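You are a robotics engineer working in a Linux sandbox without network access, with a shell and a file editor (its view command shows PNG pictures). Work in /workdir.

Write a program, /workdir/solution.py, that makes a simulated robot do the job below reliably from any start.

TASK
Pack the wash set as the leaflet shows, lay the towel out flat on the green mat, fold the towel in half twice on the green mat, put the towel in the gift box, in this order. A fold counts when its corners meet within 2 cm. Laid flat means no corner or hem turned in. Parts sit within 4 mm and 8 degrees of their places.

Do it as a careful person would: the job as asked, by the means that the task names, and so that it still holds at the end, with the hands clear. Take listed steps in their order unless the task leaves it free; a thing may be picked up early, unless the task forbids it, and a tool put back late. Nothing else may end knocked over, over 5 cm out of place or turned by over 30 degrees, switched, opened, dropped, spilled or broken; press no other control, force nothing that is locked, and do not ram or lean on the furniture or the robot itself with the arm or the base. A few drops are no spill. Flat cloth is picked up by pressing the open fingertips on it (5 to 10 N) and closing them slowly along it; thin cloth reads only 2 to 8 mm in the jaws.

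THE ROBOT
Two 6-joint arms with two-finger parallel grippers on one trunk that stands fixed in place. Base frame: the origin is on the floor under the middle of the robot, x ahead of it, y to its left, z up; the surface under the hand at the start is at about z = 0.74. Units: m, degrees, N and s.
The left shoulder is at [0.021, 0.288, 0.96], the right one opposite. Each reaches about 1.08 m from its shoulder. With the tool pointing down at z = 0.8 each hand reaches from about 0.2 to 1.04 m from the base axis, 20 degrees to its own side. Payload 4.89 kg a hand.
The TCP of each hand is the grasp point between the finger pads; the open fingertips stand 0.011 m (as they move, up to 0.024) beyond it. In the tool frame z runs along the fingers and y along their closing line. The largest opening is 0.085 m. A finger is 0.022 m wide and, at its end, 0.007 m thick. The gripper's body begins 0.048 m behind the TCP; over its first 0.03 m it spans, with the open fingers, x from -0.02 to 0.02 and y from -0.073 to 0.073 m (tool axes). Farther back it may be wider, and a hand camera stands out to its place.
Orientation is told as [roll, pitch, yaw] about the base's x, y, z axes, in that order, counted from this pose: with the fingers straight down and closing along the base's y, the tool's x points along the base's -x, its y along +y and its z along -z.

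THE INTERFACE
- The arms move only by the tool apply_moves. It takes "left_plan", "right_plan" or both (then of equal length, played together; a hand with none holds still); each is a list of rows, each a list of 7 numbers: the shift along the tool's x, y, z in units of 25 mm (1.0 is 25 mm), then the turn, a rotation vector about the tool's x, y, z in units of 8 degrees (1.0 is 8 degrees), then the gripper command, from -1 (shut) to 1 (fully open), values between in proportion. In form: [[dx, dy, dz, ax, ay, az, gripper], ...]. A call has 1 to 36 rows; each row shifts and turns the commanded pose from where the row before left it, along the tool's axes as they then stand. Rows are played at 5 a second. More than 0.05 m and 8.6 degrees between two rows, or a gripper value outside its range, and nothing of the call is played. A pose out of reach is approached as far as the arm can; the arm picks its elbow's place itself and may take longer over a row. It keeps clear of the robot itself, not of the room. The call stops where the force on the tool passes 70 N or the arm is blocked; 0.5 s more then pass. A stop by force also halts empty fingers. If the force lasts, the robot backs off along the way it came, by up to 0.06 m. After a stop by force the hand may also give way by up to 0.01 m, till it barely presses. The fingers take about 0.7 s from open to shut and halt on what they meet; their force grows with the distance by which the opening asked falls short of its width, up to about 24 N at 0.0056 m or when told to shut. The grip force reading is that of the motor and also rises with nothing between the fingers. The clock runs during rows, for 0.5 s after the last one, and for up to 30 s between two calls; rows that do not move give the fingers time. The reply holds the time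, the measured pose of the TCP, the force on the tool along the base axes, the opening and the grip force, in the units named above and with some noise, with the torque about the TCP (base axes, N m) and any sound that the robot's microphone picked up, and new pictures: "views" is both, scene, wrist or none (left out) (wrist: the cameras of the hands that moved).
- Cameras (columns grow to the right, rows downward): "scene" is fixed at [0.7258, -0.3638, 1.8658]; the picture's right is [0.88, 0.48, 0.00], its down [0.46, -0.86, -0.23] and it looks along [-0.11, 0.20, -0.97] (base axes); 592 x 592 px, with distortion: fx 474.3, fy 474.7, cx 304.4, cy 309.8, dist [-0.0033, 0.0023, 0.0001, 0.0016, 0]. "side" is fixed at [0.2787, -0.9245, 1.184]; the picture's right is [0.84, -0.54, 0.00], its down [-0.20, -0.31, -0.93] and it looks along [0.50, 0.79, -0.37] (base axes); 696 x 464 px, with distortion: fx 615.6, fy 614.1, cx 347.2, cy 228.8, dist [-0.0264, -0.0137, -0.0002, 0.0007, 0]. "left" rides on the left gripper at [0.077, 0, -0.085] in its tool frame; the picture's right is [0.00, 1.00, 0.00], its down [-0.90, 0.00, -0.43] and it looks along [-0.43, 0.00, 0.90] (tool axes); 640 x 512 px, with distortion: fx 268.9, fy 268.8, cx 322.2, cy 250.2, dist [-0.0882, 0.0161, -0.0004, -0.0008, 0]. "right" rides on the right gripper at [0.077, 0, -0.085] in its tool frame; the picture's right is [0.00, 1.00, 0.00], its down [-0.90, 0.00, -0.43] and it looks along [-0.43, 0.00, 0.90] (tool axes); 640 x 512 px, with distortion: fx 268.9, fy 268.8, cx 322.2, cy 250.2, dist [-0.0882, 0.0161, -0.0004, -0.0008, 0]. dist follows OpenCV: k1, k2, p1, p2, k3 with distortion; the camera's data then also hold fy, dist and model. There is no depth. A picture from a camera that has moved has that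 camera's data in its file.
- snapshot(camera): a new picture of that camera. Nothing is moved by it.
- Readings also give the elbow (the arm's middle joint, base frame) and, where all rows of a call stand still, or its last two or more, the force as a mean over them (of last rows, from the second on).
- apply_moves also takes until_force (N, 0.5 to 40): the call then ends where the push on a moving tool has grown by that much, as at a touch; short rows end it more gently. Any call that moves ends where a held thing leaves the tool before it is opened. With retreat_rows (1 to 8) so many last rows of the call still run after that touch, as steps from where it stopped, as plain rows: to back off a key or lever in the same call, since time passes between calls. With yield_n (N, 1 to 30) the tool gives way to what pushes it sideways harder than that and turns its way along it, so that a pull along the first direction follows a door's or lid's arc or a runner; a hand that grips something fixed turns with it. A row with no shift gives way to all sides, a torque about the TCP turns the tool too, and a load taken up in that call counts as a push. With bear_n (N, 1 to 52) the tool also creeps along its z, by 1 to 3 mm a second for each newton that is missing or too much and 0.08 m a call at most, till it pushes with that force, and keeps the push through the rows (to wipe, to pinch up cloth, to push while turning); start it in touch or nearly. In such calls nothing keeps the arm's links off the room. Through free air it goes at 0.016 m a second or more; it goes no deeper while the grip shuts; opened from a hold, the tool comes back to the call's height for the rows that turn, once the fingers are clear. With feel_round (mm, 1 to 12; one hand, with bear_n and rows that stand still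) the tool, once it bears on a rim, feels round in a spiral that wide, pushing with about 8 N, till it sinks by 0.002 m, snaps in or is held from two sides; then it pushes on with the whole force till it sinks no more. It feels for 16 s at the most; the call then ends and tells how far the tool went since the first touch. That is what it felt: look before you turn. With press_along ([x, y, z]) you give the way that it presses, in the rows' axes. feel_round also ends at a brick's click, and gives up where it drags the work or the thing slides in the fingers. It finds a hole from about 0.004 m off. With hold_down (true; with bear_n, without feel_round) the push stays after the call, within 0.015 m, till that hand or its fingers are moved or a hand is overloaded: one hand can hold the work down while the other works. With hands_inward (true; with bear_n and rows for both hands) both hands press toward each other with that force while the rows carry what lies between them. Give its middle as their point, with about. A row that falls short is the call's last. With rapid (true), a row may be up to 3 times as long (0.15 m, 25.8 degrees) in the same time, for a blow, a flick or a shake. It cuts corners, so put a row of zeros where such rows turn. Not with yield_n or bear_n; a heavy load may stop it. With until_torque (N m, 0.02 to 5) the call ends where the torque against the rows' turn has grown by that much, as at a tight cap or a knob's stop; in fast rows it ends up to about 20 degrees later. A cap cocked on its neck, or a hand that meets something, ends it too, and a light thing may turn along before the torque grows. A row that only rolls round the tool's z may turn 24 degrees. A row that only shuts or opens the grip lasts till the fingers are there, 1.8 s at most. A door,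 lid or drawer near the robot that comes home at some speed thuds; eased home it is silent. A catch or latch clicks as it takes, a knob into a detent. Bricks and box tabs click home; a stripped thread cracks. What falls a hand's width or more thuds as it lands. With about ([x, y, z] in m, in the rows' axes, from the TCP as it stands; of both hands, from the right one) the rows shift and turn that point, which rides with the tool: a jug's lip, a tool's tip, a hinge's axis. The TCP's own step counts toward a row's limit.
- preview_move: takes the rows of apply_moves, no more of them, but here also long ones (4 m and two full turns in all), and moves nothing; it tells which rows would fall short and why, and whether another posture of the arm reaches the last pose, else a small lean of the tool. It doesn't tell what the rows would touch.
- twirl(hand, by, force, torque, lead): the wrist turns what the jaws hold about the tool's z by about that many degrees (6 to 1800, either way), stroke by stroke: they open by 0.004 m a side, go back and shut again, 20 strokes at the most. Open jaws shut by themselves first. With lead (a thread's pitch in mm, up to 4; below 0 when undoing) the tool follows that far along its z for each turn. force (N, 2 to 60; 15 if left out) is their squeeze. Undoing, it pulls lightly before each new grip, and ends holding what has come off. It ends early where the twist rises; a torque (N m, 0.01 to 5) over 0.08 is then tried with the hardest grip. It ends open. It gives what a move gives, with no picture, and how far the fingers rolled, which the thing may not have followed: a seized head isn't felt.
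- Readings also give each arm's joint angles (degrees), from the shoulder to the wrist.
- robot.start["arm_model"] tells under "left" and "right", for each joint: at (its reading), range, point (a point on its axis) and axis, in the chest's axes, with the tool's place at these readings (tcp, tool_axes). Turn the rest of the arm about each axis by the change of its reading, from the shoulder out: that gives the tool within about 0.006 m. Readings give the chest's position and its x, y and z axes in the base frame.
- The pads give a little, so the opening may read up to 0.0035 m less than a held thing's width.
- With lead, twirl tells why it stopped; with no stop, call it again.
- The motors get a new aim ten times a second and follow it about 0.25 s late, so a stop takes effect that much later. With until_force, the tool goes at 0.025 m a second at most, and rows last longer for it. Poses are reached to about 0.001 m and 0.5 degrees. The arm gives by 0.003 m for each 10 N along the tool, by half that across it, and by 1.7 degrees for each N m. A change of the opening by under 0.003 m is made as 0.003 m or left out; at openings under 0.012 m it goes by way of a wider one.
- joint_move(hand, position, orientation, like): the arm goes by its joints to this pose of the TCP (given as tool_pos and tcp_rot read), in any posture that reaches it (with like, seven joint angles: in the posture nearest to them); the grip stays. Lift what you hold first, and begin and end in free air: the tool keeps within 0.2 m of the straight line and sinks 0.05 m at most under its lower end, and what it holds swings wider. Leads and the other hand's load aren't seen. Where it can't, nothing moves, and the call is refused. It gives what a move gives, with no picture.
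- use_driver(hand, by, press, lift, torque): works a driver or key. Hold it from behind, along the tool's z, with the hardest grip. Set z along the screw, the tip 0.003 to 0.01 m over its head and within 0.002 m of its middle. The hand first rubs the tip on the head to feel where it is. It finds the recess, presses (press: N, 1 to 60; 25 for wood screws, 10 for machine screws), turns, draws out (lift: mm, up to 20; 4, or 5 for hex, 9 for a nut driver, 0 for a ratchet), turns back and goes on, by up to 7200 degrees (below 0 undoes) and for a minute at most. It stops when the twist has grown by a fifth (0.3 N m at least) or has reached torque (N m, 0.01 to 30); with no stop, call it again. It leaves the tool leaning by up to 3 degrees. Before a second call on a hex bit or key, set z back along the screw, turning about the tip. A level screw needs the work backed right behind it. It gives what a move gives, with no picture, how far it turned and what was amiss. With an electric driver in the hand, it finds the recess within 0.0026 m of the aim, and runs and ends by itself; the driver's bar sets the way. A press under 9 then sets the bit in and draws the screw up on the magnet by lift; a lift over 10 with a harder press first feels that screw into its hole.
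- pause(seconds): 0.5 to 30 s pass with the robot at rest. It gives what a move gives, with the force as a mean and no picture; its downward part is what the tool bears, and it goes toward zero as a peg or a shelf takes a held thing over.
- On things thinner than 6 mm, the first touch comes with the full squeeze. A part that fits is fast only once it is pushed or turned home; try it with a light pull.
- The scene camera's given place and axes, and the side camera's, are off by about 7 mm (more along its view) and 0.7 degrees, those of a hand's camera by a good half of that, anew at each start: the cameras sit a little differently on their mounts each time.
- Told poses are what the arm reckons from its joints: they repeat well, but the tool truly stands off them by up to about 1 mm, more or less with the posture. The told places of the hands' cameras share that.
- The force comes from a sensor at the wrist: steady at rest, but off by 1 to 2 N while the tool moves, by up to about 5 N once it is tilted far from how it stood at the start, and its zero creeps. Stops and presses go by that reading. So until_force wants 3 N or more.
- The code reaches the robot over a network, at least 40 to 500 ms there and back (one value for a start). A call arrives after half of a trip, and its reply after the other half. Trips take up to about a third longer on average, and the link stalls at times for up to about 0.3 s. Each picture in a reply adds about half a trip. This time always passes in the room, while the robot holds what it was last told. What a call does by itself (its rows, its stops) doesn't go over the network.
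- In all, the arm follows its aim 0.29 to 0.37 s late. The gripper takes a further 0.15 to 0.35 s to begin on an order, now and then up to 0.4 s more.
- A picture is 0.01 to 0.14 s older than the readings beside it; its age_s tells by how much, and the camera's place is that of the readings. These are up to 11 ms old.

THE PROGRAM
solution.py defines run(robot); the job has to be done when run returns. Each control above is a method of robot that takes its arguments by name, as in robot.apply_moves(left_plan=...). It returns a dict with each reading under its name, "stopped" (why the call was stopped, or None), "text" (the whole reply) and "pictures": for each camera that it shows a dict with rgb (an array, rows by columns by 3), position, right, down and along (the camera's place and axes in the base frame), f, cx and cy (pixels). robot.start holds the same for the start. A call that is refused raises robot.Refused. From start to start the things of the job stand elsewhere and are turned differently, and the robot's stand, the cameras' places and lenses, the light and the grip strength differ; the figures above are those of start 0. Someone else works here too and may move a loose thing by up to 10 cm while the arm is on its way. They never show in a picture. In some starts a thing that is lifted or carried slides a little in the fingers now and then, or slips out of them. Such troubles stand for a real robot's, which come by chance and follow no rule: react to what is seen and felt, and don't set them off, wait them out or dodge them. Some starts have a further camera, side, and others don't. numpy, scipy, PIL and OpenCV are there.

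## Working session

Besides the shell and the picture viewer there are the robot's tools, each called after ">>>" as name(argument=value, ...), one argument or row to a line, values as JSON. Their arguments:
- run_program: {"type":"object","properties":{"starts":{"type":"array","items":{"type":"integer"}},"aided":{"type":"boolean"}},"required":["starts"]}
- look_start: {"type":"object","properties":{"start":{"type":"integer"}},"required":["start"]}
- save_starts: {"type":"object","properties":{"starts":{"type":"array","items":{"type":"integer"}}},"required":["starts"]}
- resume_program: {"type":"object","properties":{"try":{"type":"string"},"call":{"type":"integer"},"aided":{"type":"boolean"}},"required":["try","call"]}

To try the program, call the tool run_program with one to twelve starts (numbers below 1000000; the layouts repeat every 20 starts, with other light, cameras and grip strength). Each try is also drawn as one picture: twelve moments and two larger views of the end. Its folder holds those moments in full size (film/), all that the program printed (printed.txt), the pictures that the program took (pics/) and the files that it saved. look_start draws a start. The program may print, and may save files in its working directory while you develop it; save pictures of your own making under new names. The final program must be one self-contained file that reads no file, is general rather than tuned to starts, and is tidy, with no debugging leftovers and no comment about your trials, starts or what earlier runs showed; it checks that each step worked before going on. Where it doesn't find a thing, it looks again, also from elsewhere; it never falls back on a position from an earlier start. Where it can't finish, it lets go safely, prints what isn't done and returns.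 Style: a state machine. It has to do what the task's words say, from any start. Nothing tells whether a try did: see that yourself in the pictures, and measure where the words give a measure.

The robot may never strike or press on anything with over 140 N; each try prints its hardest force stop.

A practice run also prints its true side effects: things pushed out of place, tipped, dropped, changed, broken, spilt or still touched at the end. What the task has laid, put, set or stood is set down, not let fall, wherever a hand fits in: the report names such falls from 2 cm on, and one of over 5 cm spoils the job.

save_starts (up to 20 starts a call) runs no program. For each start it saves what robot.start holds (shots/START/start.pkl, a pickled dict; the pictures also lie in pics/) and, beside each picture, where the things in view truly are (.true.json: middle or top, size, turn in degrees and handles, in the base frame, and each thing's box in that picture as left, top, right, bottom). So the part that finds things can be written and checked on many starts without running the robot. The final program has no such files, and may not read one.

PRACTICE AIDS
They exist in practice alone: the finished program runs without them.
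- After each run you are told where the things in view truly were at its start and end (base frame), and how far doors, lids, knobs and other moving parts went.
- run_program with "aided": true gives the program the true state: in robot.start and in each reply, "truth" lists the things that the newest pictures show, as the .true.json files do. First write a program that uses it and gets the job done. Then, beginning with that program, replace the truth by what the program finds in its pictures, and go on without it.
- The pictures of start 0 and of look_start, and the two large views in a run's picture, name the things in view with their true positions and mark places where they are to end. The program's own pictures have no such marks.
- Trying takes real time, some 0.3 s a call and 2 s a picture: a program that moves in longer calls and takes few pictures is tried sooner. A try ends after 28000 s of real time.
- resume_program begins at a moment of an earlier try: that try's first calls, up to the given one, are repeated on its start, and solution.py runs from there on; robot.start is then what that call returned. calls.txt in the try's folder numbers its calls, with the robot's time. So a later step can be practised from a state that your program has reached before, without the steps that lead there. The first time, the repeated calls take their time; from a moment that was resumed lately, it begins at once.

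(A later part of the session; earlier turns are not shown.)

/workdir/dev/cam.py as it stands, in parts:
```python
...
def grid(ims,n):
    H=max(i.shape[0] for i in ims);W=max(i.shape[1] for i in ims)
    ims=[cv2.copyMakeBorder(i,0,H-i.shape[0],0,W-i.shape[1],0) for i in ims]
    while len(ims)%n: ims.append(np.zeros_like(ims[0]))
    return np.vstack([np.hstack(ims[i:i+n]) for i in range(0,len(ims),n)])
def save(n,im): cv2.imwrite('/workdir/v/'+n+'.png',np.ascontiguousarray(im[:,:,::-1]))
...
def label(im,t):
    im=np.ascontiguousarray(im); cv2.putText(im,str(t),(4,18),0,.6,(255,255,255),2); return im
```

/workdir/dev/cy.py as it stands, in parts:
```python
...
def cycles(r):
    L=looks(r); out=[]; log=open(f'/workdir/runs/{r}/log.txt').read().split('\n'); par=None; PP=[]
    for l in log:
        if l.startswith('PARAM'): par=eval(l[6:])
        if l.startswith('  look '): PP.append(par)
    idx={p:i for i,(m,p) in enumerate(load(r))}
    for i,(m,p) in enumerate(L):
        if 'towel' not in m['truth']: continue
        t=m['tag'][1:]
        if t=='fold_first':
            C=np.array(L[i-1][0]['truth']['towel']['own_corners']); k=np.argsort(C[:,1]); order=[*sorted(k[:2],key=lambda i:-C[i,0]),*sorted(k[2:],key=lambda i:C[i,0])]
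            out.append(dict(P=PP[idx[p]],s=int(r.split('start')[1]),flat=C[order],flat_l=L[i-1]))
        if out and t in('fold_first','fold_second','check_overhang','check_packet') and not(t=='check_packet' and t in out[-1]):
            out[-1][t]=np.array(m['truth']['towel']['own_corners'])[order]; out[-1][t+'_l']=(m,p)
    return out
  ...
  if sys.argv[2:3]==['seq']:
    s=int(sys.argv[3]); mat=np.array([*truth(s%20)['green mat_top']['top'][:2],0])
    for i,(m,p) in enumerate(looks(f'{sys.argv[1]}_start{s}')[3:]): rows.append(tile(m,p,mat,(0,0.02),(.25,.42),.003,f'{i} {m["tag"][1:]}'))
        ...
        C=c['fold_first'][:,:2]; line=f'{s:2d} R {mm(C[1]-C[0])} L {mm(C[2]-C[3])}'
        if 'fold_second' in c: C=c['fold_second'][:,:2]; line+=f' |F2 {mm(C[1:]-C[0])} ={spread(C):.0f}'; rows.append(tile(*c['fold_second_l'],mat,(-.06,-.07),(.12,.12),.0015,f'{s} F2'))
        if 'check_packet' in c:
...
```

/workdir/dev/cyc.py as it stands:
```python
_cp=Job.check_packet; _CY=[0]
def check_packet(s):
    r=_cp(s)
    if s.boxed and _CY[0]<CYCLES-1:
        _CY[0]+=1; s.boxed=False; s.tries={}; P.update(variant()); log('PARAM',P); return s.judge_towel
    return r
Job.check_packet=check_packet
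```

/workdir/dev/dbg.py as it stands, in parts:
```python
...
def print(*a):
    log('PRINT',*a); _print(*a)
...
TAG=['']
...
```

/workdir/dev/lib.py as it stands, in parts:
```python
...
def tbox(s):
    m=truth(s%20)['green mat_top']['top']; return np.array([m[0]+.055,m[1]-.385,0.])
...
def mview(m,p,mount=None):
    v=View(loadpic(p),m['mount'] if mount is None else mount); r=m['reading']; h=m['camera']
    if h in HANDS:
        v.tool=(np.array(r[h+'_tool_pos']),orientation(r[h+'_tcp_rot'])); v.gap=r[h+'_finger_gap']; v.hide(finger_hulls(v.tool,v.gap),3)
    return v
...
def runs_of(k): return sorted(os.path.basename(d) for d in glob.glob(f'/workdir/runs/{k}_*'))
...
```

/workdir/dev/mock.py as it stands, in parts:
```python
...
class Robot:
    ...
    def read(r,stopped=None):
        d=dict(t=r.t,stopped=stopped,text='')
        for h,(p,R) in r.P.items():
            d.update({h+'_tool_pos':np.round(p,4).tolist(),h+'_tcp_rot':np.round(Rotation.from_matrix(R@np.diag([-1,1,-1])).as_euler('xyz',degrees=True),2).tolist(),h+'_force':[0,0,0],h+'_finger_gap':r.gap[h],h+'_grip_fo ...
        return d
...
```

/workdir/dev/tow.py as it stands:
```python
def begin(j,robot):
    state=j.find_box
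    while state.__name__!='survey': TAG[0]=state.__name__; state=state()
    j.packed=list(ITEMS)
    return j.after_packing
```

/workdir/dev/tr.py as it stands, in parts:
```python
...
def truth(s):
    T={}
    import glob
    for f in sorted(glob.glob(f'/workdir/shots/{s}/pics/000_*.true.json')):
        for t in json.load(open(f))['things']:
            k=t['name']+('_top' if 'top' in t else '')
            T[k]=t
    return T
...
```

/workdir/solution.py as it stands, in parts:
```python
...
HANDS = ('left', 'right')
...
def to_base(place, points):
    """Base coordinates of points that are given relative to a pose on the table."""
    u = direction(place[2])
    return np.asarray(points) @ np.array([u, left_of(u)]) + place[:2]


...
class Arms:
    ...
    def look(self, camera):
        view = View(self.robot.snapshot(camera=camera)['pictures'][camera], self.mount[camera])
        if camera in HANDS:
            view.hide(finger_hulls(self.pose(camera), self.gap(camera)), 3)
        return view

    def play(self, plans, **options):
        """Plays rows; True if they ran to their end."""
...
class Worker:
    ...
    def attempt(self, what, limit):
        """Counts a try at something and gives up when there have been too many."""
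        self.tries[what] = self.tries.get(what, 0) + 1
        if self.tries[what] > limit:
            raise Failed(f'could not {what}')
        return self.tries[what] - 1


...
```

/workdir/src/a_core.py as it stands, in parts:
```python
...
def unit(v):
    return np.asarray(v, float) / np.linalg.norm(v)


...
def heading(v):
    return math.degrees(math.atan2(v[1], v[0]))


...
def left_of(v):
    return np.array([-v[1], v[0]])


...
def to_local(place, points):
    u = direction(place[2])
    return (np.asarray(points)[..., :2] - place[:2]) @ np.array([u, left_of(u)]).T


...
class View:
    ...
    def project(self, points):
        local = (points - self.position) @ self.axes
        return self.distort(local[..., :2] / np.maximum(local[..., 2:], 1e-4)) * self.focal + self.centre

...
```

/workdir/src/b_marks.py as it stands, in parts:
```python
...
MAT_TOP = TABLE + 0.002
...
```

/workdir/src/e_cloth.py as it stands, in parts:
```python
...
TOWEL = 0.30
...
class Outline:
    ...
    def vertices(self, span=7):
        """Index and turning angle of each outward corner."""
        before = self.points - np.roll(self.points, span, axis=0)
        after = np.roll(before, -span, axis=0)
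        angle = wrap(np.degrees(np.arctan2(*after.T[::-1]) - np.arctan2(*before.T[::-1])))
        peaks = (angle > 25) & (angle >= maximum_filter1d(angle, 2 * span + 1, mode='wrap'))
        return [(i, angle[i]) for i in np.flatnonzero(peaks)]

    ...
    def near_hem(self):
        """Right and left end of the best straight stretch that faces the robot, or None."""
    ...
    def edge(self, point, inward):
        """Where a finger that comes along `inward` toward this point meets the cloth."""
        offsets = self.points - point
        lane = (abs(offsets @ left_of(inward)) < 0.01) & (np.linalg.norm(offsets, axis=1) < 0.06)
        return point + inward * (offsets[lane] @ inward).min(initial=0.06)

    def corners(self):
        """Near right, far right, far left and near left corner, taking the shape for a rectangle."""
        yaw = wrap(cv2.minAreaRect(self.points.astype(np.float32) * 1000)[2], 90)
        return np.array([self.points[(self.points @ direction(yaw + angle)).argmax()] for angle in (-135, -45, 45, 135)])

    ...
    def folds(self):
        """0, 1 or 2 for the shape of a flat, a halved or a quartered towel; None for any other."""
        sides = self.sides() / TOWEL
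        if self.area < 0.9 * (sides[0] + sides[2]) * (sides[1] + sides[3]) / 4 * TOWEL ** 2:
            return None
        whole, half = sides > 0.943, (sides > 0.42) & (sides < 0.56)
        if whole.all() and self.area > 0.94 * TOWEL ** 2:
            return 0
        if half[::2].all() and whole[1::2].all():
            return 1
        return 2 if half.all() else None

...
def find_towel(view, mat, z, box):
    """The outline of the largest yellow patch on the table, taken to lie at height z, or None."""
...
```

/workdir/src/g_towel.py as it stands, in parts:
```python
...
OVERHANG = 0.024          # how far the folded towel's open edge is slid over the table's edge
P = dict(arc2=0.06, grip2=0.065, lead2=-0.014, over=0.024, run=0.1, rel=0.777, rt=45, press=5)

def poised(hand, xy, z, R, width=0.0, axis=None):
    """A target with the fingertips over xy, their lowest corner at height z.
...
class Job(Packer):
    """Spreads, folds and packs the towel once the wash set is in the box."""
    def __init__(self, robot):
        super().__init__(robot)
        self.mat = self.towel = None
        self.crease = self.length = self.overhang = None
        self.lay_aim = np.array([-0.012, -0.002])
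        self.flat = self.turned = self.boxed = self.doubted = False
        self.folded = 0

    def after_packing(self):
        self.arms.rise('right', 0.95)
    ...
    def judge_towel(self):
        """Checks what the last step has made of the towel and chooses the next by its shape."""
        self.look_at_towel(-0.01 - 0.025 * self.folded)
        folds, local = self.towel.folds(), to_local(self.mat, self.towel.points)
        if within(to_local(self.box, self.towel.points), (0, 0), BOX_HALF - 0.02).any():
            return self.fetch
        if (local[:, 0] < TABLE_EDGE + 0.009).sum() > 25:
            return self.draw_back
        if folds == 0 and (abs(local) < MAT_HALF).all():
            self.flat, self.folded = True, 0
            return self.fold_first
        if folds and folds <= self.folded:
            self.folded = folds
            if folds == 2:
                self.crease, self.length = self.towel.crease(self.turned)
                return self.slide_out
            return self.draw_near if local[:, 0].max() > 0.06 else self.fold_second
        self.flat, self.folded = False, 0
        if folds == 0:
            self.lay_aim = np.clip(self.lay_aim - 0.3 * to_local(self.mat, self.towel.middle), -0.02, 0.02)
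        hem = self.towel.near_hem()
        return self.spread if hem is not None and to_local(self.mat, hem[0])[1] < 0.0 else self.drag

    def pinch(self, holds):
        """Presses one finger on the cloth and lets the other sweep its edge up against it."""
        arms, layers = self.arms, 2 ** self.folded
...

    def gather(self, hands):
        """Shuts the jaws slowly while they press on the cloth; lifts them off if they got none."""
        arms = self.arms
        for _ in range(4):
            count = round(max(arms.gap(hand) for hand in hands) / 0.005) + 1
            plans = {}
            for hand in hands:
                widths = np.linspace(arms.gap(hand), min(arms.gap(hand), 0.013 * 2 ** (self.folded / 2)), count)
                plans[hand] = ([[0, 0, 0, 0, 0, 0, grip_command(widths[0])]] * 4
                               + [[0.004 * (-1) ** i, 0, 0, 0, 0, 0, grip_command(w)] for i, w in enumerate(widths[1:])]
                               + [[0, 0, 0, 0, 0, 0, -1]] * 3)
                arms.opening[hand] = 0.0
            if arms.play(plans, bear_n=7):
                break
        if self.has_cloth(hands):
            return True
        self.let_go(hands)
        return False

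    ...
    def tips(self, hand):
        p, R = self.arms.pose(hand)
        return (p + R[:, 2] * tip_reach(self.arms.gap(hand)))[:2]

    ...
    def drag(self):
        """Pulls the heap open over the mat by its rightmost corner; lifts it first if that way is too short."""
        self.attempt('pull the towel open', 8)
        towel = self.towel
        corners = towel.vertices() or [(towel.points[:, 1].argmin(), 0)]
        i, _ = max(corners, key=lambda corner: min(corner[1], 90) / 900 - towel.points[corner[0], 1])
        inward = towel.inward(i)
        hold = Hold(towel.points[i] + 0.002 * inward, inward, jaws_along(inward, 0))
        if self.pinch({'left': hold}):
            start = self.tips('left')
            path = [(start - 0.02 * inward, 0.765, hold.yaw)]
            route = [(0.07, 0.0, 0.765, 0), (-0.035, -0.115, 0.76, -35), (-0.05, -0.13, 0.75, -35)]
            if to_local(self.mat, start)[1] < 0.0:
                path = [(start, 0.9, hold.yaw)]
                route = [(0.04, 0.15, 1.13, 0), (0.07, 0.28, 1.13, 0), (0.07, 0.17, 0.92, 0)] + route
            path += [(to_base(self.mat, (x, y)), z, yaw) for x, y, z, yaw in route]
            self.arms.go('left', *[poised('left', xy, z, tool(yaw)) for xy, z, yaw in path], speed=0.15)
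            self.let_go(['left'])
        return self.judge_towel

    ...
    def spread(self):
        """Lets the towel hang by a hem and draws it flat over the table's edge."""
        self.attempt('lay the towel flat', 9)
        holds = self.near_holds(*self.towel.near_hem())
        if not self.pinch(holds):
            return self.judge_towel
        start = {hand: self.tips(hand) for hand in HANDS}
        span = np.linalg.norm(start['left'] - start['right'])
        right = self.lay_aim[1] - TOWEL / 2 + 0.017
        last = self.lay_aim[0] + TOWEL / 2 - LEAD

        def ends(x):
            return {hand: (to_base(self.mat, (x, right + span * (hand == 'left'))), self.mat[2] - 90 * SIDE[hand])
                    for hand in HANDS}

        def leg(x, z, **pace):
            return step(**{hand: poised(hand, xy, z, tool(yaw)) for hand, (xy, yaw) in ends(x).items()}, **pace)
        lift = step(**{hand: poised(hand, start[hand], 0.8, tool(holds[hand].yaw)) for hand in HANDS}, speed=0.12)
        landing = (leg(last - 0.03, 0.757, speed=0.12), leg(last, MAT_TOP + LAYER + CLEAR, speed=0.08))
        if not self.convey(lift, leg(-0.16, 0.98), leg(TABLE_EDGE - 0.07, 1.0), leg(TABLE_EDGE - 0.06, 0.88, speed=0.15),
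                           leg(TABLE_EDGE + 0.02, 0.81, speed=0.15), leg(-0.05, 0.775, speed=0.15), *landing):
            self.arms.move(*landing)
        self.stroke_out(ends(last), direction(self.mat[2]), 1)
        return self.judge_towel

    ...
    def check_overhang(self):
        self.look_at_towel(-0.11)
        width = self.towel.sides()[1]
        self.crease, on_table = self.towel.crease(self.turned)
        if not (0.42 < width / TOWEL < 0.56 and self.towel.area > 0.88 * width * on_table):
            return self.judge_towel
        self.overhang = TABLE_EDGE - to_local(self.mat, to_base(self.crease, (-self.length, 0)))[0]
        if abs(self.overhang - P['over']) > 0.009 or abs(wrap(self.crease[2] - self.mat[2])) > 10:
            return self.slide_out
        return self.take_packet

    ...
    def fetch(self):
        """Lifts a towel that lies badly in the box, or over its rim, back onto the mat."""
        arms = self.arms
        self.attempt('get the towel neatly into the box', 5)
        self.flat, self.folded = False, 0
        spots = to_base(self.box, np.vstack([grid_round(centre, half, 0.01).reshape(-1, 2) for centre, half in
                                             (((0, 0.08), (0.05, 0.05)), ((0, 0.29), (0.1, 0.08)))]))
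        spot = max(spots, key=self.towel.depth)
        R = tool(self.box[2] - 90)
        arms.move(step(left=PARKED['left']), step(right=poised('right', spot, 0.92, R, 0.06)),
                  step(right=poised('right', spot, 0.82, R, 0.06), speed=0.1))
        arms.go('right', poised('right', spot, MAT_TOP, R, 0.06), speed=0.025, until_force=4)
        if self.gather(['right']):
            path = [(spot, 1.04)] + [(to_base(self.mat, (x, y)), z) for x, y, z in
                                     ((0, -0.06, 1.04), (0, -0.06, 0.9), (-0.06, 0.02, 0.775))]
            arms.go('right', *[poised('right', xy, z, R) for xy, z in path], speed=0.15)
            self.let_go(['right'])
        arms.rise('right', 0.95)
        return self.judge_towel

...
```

View /workdir/v/a.png

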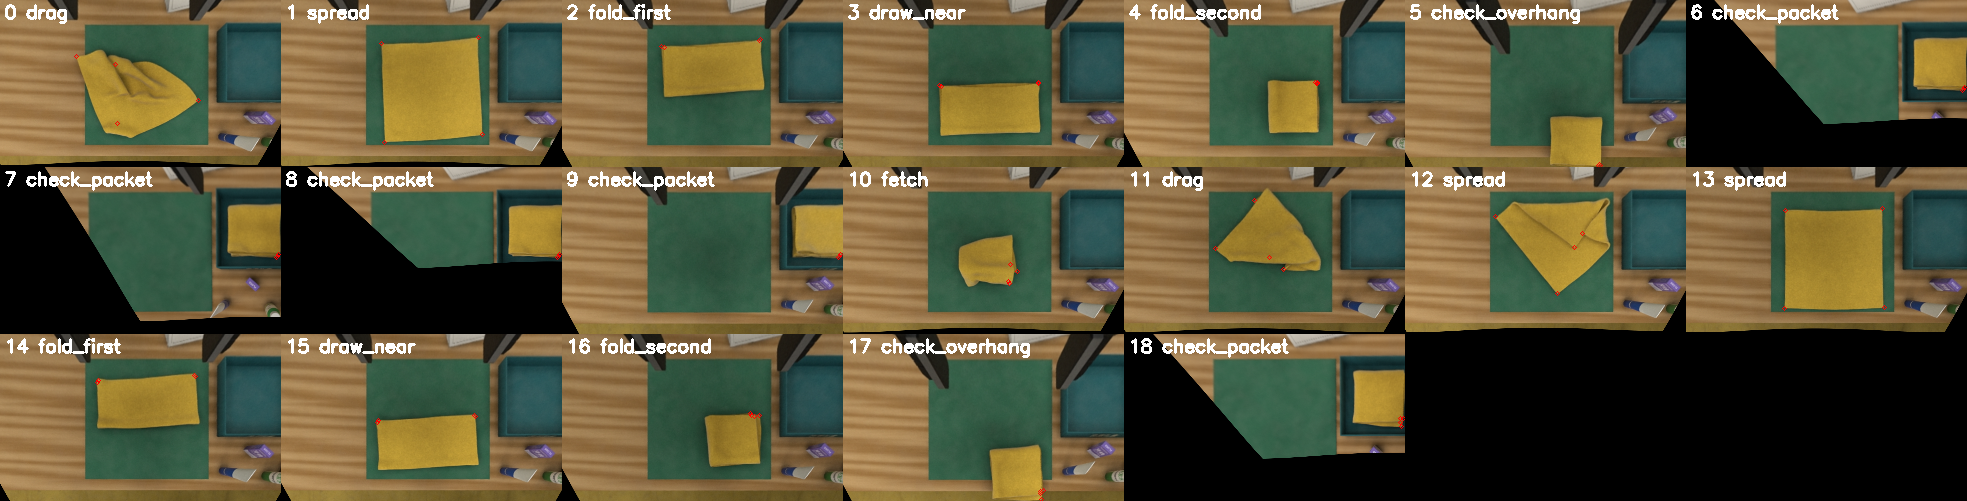

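```bash
cd /workdir/dev; grep -A16 "STATE check_packet" ../runs/017_start6/log.txt | grep "outline\|folds" | cut -c1-200; cat > t32.py <<'E'
from cy import *
# does the packet's length predict the offset?
X=[];Y=[]
for k in ('015','016','017'):
  for r in runs_of(k):
    s=int(r.split('start')[1]); mat=np.array([*truth(s%20)['green mat_top']['top'][:2],0])
    for c in cycles(r):
        if 'fold_second' not in c: continue
        o=find_towel(mview(*c['fold_second_l']),mat,MAT_TOP+.012,tbox(s)); C=c['fold_second'][:,:2]
        nr,fr,fl,nl=o.corners(); u=unit(fr-nr)
        # crease distance from the true bottom corner, at the far end and the near end
        d=[(o.edge(fl+t*unit(nl-fl),-left_of(u))-C[0])@left_of(u) for t in (.02,.13)]
        off=to_local(np.array([0,0,heading(u)]),C[1:]-C[0])*1000
        X.append([1,d[0]*1000-155,(d[0]-d[1])*1000]); Y.append([*off[1],*off[2],off[0][1]]); print(r,np.round(X[-1][1:],1),np.round(Y[-1]))
X=np.array(X);Y=np.array(Y); b=np.linalg.lstsq(X,Y,rcond=None)[0]; print(np.round(b,2),Y.std(0),(Y-X@b).std(0))
E
python3 t32.py
```

```text
    outline 0.245 [0.1459, 0.1537, 0.1252, 0.1453] [[0.8504, -0.1841], [0.9958, -0.1948], [0.9885, -0.0413], [0.8633, -0.0394]]
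    folds None
    outline 0.247 [0.1445, 0.1518, 0.1256, 0.1441] [[0.8524, -0.1848], [0.9966, -0.1942], [0.9895, -0.0426], [0.8639, -0.0412]]
    folds None
    outline 0.243 [0.1428, 0.1538, 0.1271, 0.1467] [[0.8526, -0.1857], [0.995, -0.1954], [0.9896, -0.0417], [0.8625, -0.0393]]
    folds 2
    outline 0.255 [0.1576, 0.1454, 0.1414, 0.1395] [[0.8422, -0.1845], [0.9996, -0.1925], [0.9969, -0.0471], [0.8555, -0.0456]]
    folds 2
015_start1 [-12.1   0.3] [-5. -9. -1.  1. -6.]
015_start12 [-8.2  7.1] [-4. -7.  2. 14. -4.]
015_start14 [-11.2   0.5] [ 2. 10.  1. 16. -1.]
015_start15 [-8.1  9.6] [-4. -9. -9.  5. -3.]
015_start17 [-17.2   3.2] [  0. -12.  -7.  -6.  -6.]
015_start22 [-8.7 -6.9] [ 3.  3. -3.  9. -5.]
015_start3 [-7.6 -1.8] [-15. -10.  -6.   1.  -5.]
015_start58 [-10.    2.1] [-2. -0.  1. 10.  3.]
015_start6 [-9.9 -6.7] [ 4. -4.  2.  4. -5.]
015_start8 [-6.6 -3.4] [ 7. -1.  3.  8. -1.]
015_start9 [-9.3  8.9] [-2. -5. -4. 10. -1.]
016_start0 [-10.4   0.4] [-2. -8. -9.  0. -3.]
016_start10 [-7.8 -4.3] [ 1.  7.  3. 15.  4.]
016_start11 [-11.1  -4.1] [ 1. -0. -4.  8. -2.]
016_start13 [-9.1 -1.5] [ 1.  1.  3. 11. -0.]
016_start16 [-13.    3.8] [ -7.  -8. -17.  -4.  -6.]
016_start18 [-10.6  -5.3] [ 1.  7.  2. 10.  1.]
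016_start19 [-8.7 -7.9] [-1.  2.  4. 10.  2.]
016_start3 [-7.6  4.1] [ -4.  -6. -12.   4.  -1.]
016_start4 [-5.3 -3.3] [-0. -1.  3. 11.  1.]
016_start5 [-9.9 -1.2] [  1.  -5.  -9.  -2. -10.]
016_start6 [-10.2  -0.4] [-0. -5. -5.  5. -2.]
016_start7 [-9.5 -0.6] [-2.  6.  2. 15. -3.]
017_start3 [-13.3   4.7] [ -5. -10. -11.  -0.  -6.]
017_start6 [-10.4  -1.1] [-3.  0. -1.  6.  1.]
017_start6 [-17.8  10. ] [  2. -22.  -3.  -7.   4.]
[[-3.980e+00  4.680e+00  8.800e-01  1.992e+01 -3.300e-01]
 [-2.800e-01  7.800e-01  3.600e-01  1.380e+00  1.700e-01]
 [-3.300e-01 -7.400e-01 -4.700e-01 -1.300e-01 -1.000e-02]] [4.13884543 6.97666836 5.63008151 6.37888824 3.44283879] [3.84286327 4.98012538 4.84766004 4.85925197 3.40661787]
```

```bash
cd /workdir/dev; python3 - <<'E'
from cy import *
R=[]
for r in runs_of('017'):
  for c in cycles(r):
    for k in('fold_second_l','check_packet_l'):
        m,p=c[k]; v=mview(m,p); q=v.project(np.array(m['truth']['towel']['centre'])).astype(int); h=110 if k[0]=='c' else 90
        R.append(label(cv2.resize(v.rgb[q[1]-h:q[1]+h,q[0]-h:q[0]+h],(440,440),interpolation=cv2.INTER_CUBIC),r+k[:6]))
save('a',grid(R[::2]+R[1::2],3))
E
```

```text
(no output)
```

View /workdir/v/a.png

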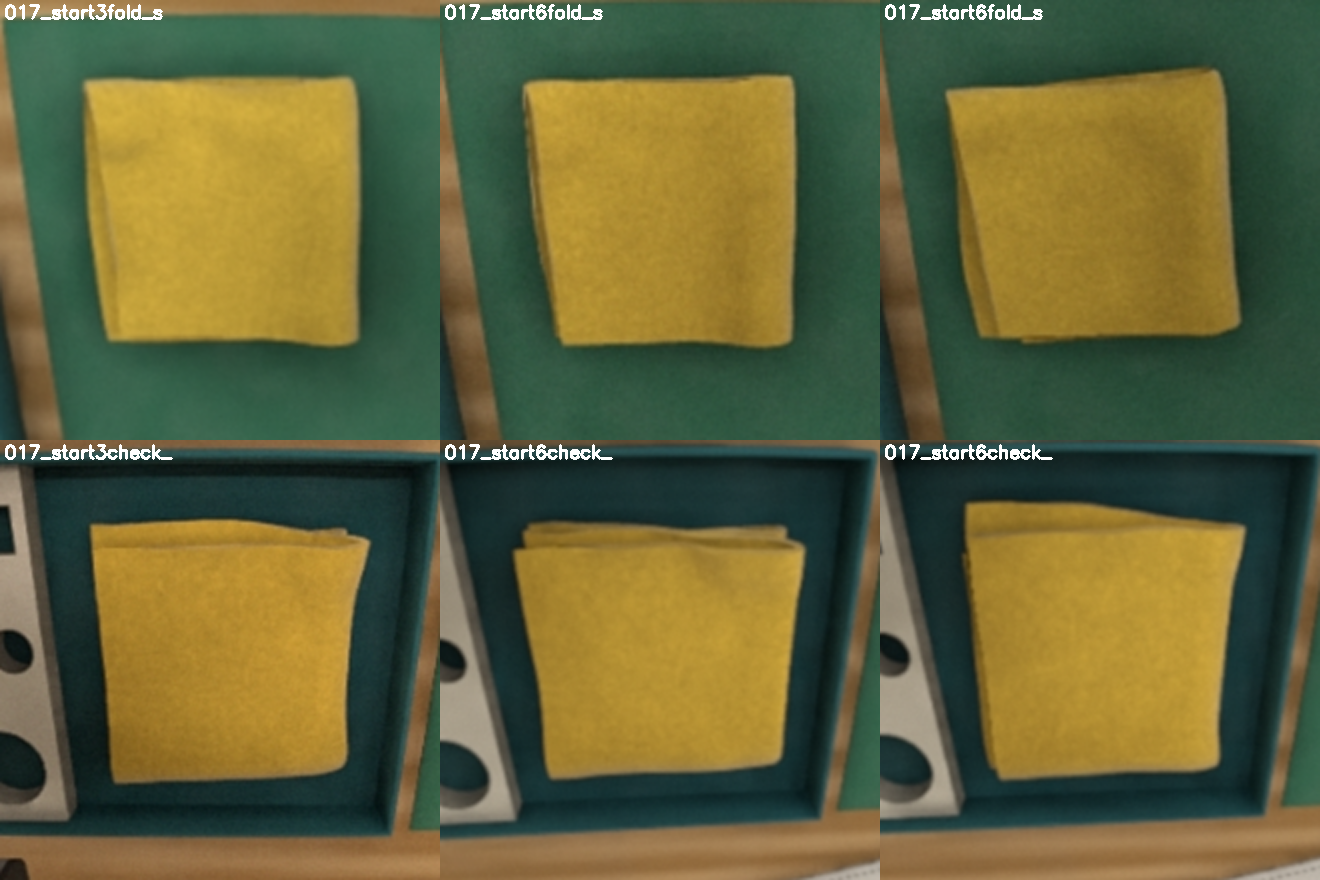

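```bash
cd /workdir; python3 - <<'E'
p='src/e_cloth.py'; s=open(p).read()
s=s.replace("(sides > 0.42) & (sides < 0.56)","(sides > 0.4) & (sides < 0.57)")
open(p,'w').write(s)
p='src/g_towel.py'; s=open(p).read()
s=s.replace("P = dict(arc2=0.06, grip2=0.065, lead2=-0.014, over=0.024, run=0.1, rel=0.777, rt=45, press=5)","P = dict(arc2=0.06, grip2=0.065, lead2=-0.010, over=0.023, run=0.1, rel=0.777, rt=45, press=5, fw=0.035, ff=4)")
s=s.replace("0.42 < width / TOWEL < 0.56","0.4 < width / TOWEL < 0.57")
s=s.replace("    def gather(self, hands):","    def gather(self, hands, press=7):").replace("arms.play(plans, bear_n=7)","arms.play(plans, bear_n=press)")
s=s.replace("""poised('right', spot, 0.92, R, 0.06)),""","""poised('right', spot, 0.92, R, P['fw'])),""").replace("""poised('right', spot, 0.82, R, 0.06)""","""poised('right', spot, 0.82, R, P['fw'])""")
s=s.replace("""poised('right', spot, MAT_TOP, R, 0.06), speed=0.025, until_force=4)
        if self.gather(['right']):
            path = [(spot, 1.04)] + [(to_base(self.mat, (x, y)), z) for x, y, z in
                                     ((0, -0.06, 1.04), (0, -0.06, 0.9), (-0.06, 0.02, 0.775))]""","""poised('right', spot, MAT_TOP, R, P['fw']), speed=0.025, until_force=3)
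        if self.gather(['right'], P['ff']):
            path = [(spot, 1.1)] + [(to_base(self.mat, (x, y)), z) for x, y, z in
                                    ((0, -0.08, 1.1), (0, -0.08, 0.95), (-0.04, 0.06, 0.775))]""")
s=s.replace("""        hem = self.towel.near_hem()
        return self.spread if hem is not None and to_local(self.mat, hem[0])[1] < 0.0 else self.drag
""","""        hem = self.towel.near_hem()
        if hem is not None and to_local(self.mat, hem[0])[1] < 0.0 and (self.spreads < 2 or folds == 0):
            return self.spread
        return self.drag
""")
s=s.replace("        self.folded = 0\n\n    def after_packing","        self.folded = self.spreads = 0\n\n    def after_packing")
s=s.replace("            self.flat, self.folded = True, 0\n","            self.flat, self.folded, self.spreads = True, 0, 0\n")
s=s.replace("""        self.attempt('lay the towel flat', 9)
""","""        self.attempt('lay the towel flat', 12)
""")
s=s.replace("""        start = {hand: self.tips(hand) for hand in HANDS}
        span =""","""        self.spreads += 1
        start = {hand: self.tips(hand) for hand in HANDS}
        span =""")
s=s.replace("""        self.attempt('pull the towel open', 8)
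        towel = self.towel
        corners = towel.vertices() or [(towel.points[:, 1].argmin(), 0)]
        i, _ = max(corners, key=lambda corner: min(corner[1], 90) / 900 - towel.points[corner[0], 1])
""","""        count = self.attempt('pull the towel open', 12)
        towel = self.towel
        corners = towel.vertices() or [(towel.points[:, 1].argmin(), 0)]
        corners.sort(key=lambda corner: towel.points[corner[0], 1] - min(corner[1], 90) / 900)
        corners = [corner for corner in corners if corner[1] > 55] if count > 1 and max(c[1] for c in corners) > 55 else corners
        i, _ = corners[max(count - 1, 0) % len(corners)]
""")
s=s.replace("""            if to_local(self.mat, start)[1] < 0.0:
                path""","""            self.spreads = 0
            if to_local(self.mat, start)[1] < 0.0 or count > 1:
                path""")
open(p,'w').write(s)
E
cat > dev/v6.py <<'E'
_rng=np.random.default_rng(int(_time.time()*1e6)%2**31)
c=lambda *a:a[_rng.integers(len(a))]
CYCLES=2
def variant(): return dict(lead2=-.009,grip2=c(.045,.065),run=c(.095,.11),fw=c(.026,.036),ff=c(2,4.5))
_so=Job.stroke_out
def _so2(s,ends,outward,layers):
    if layers>1:
        t=TAG[0]; TAG[0]=t+':pre'
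        for h in ends: s.arms.look(h)
        TAG[0]=t
    _so(s,ends,outward,layers)
Job.stroke_out=_so2
_fe=Job.fetch
def fetch(s):
    r=_fe(s); P['fw']+=.008; return r
Job.fetch=fetch
E
python3 dev/mk.py a-g dbg.py full.py tow.py cyc.py v6.py; python3 -c "import ast;ast.parse(open('solution.py').read())"
```

```text
(no output)
```

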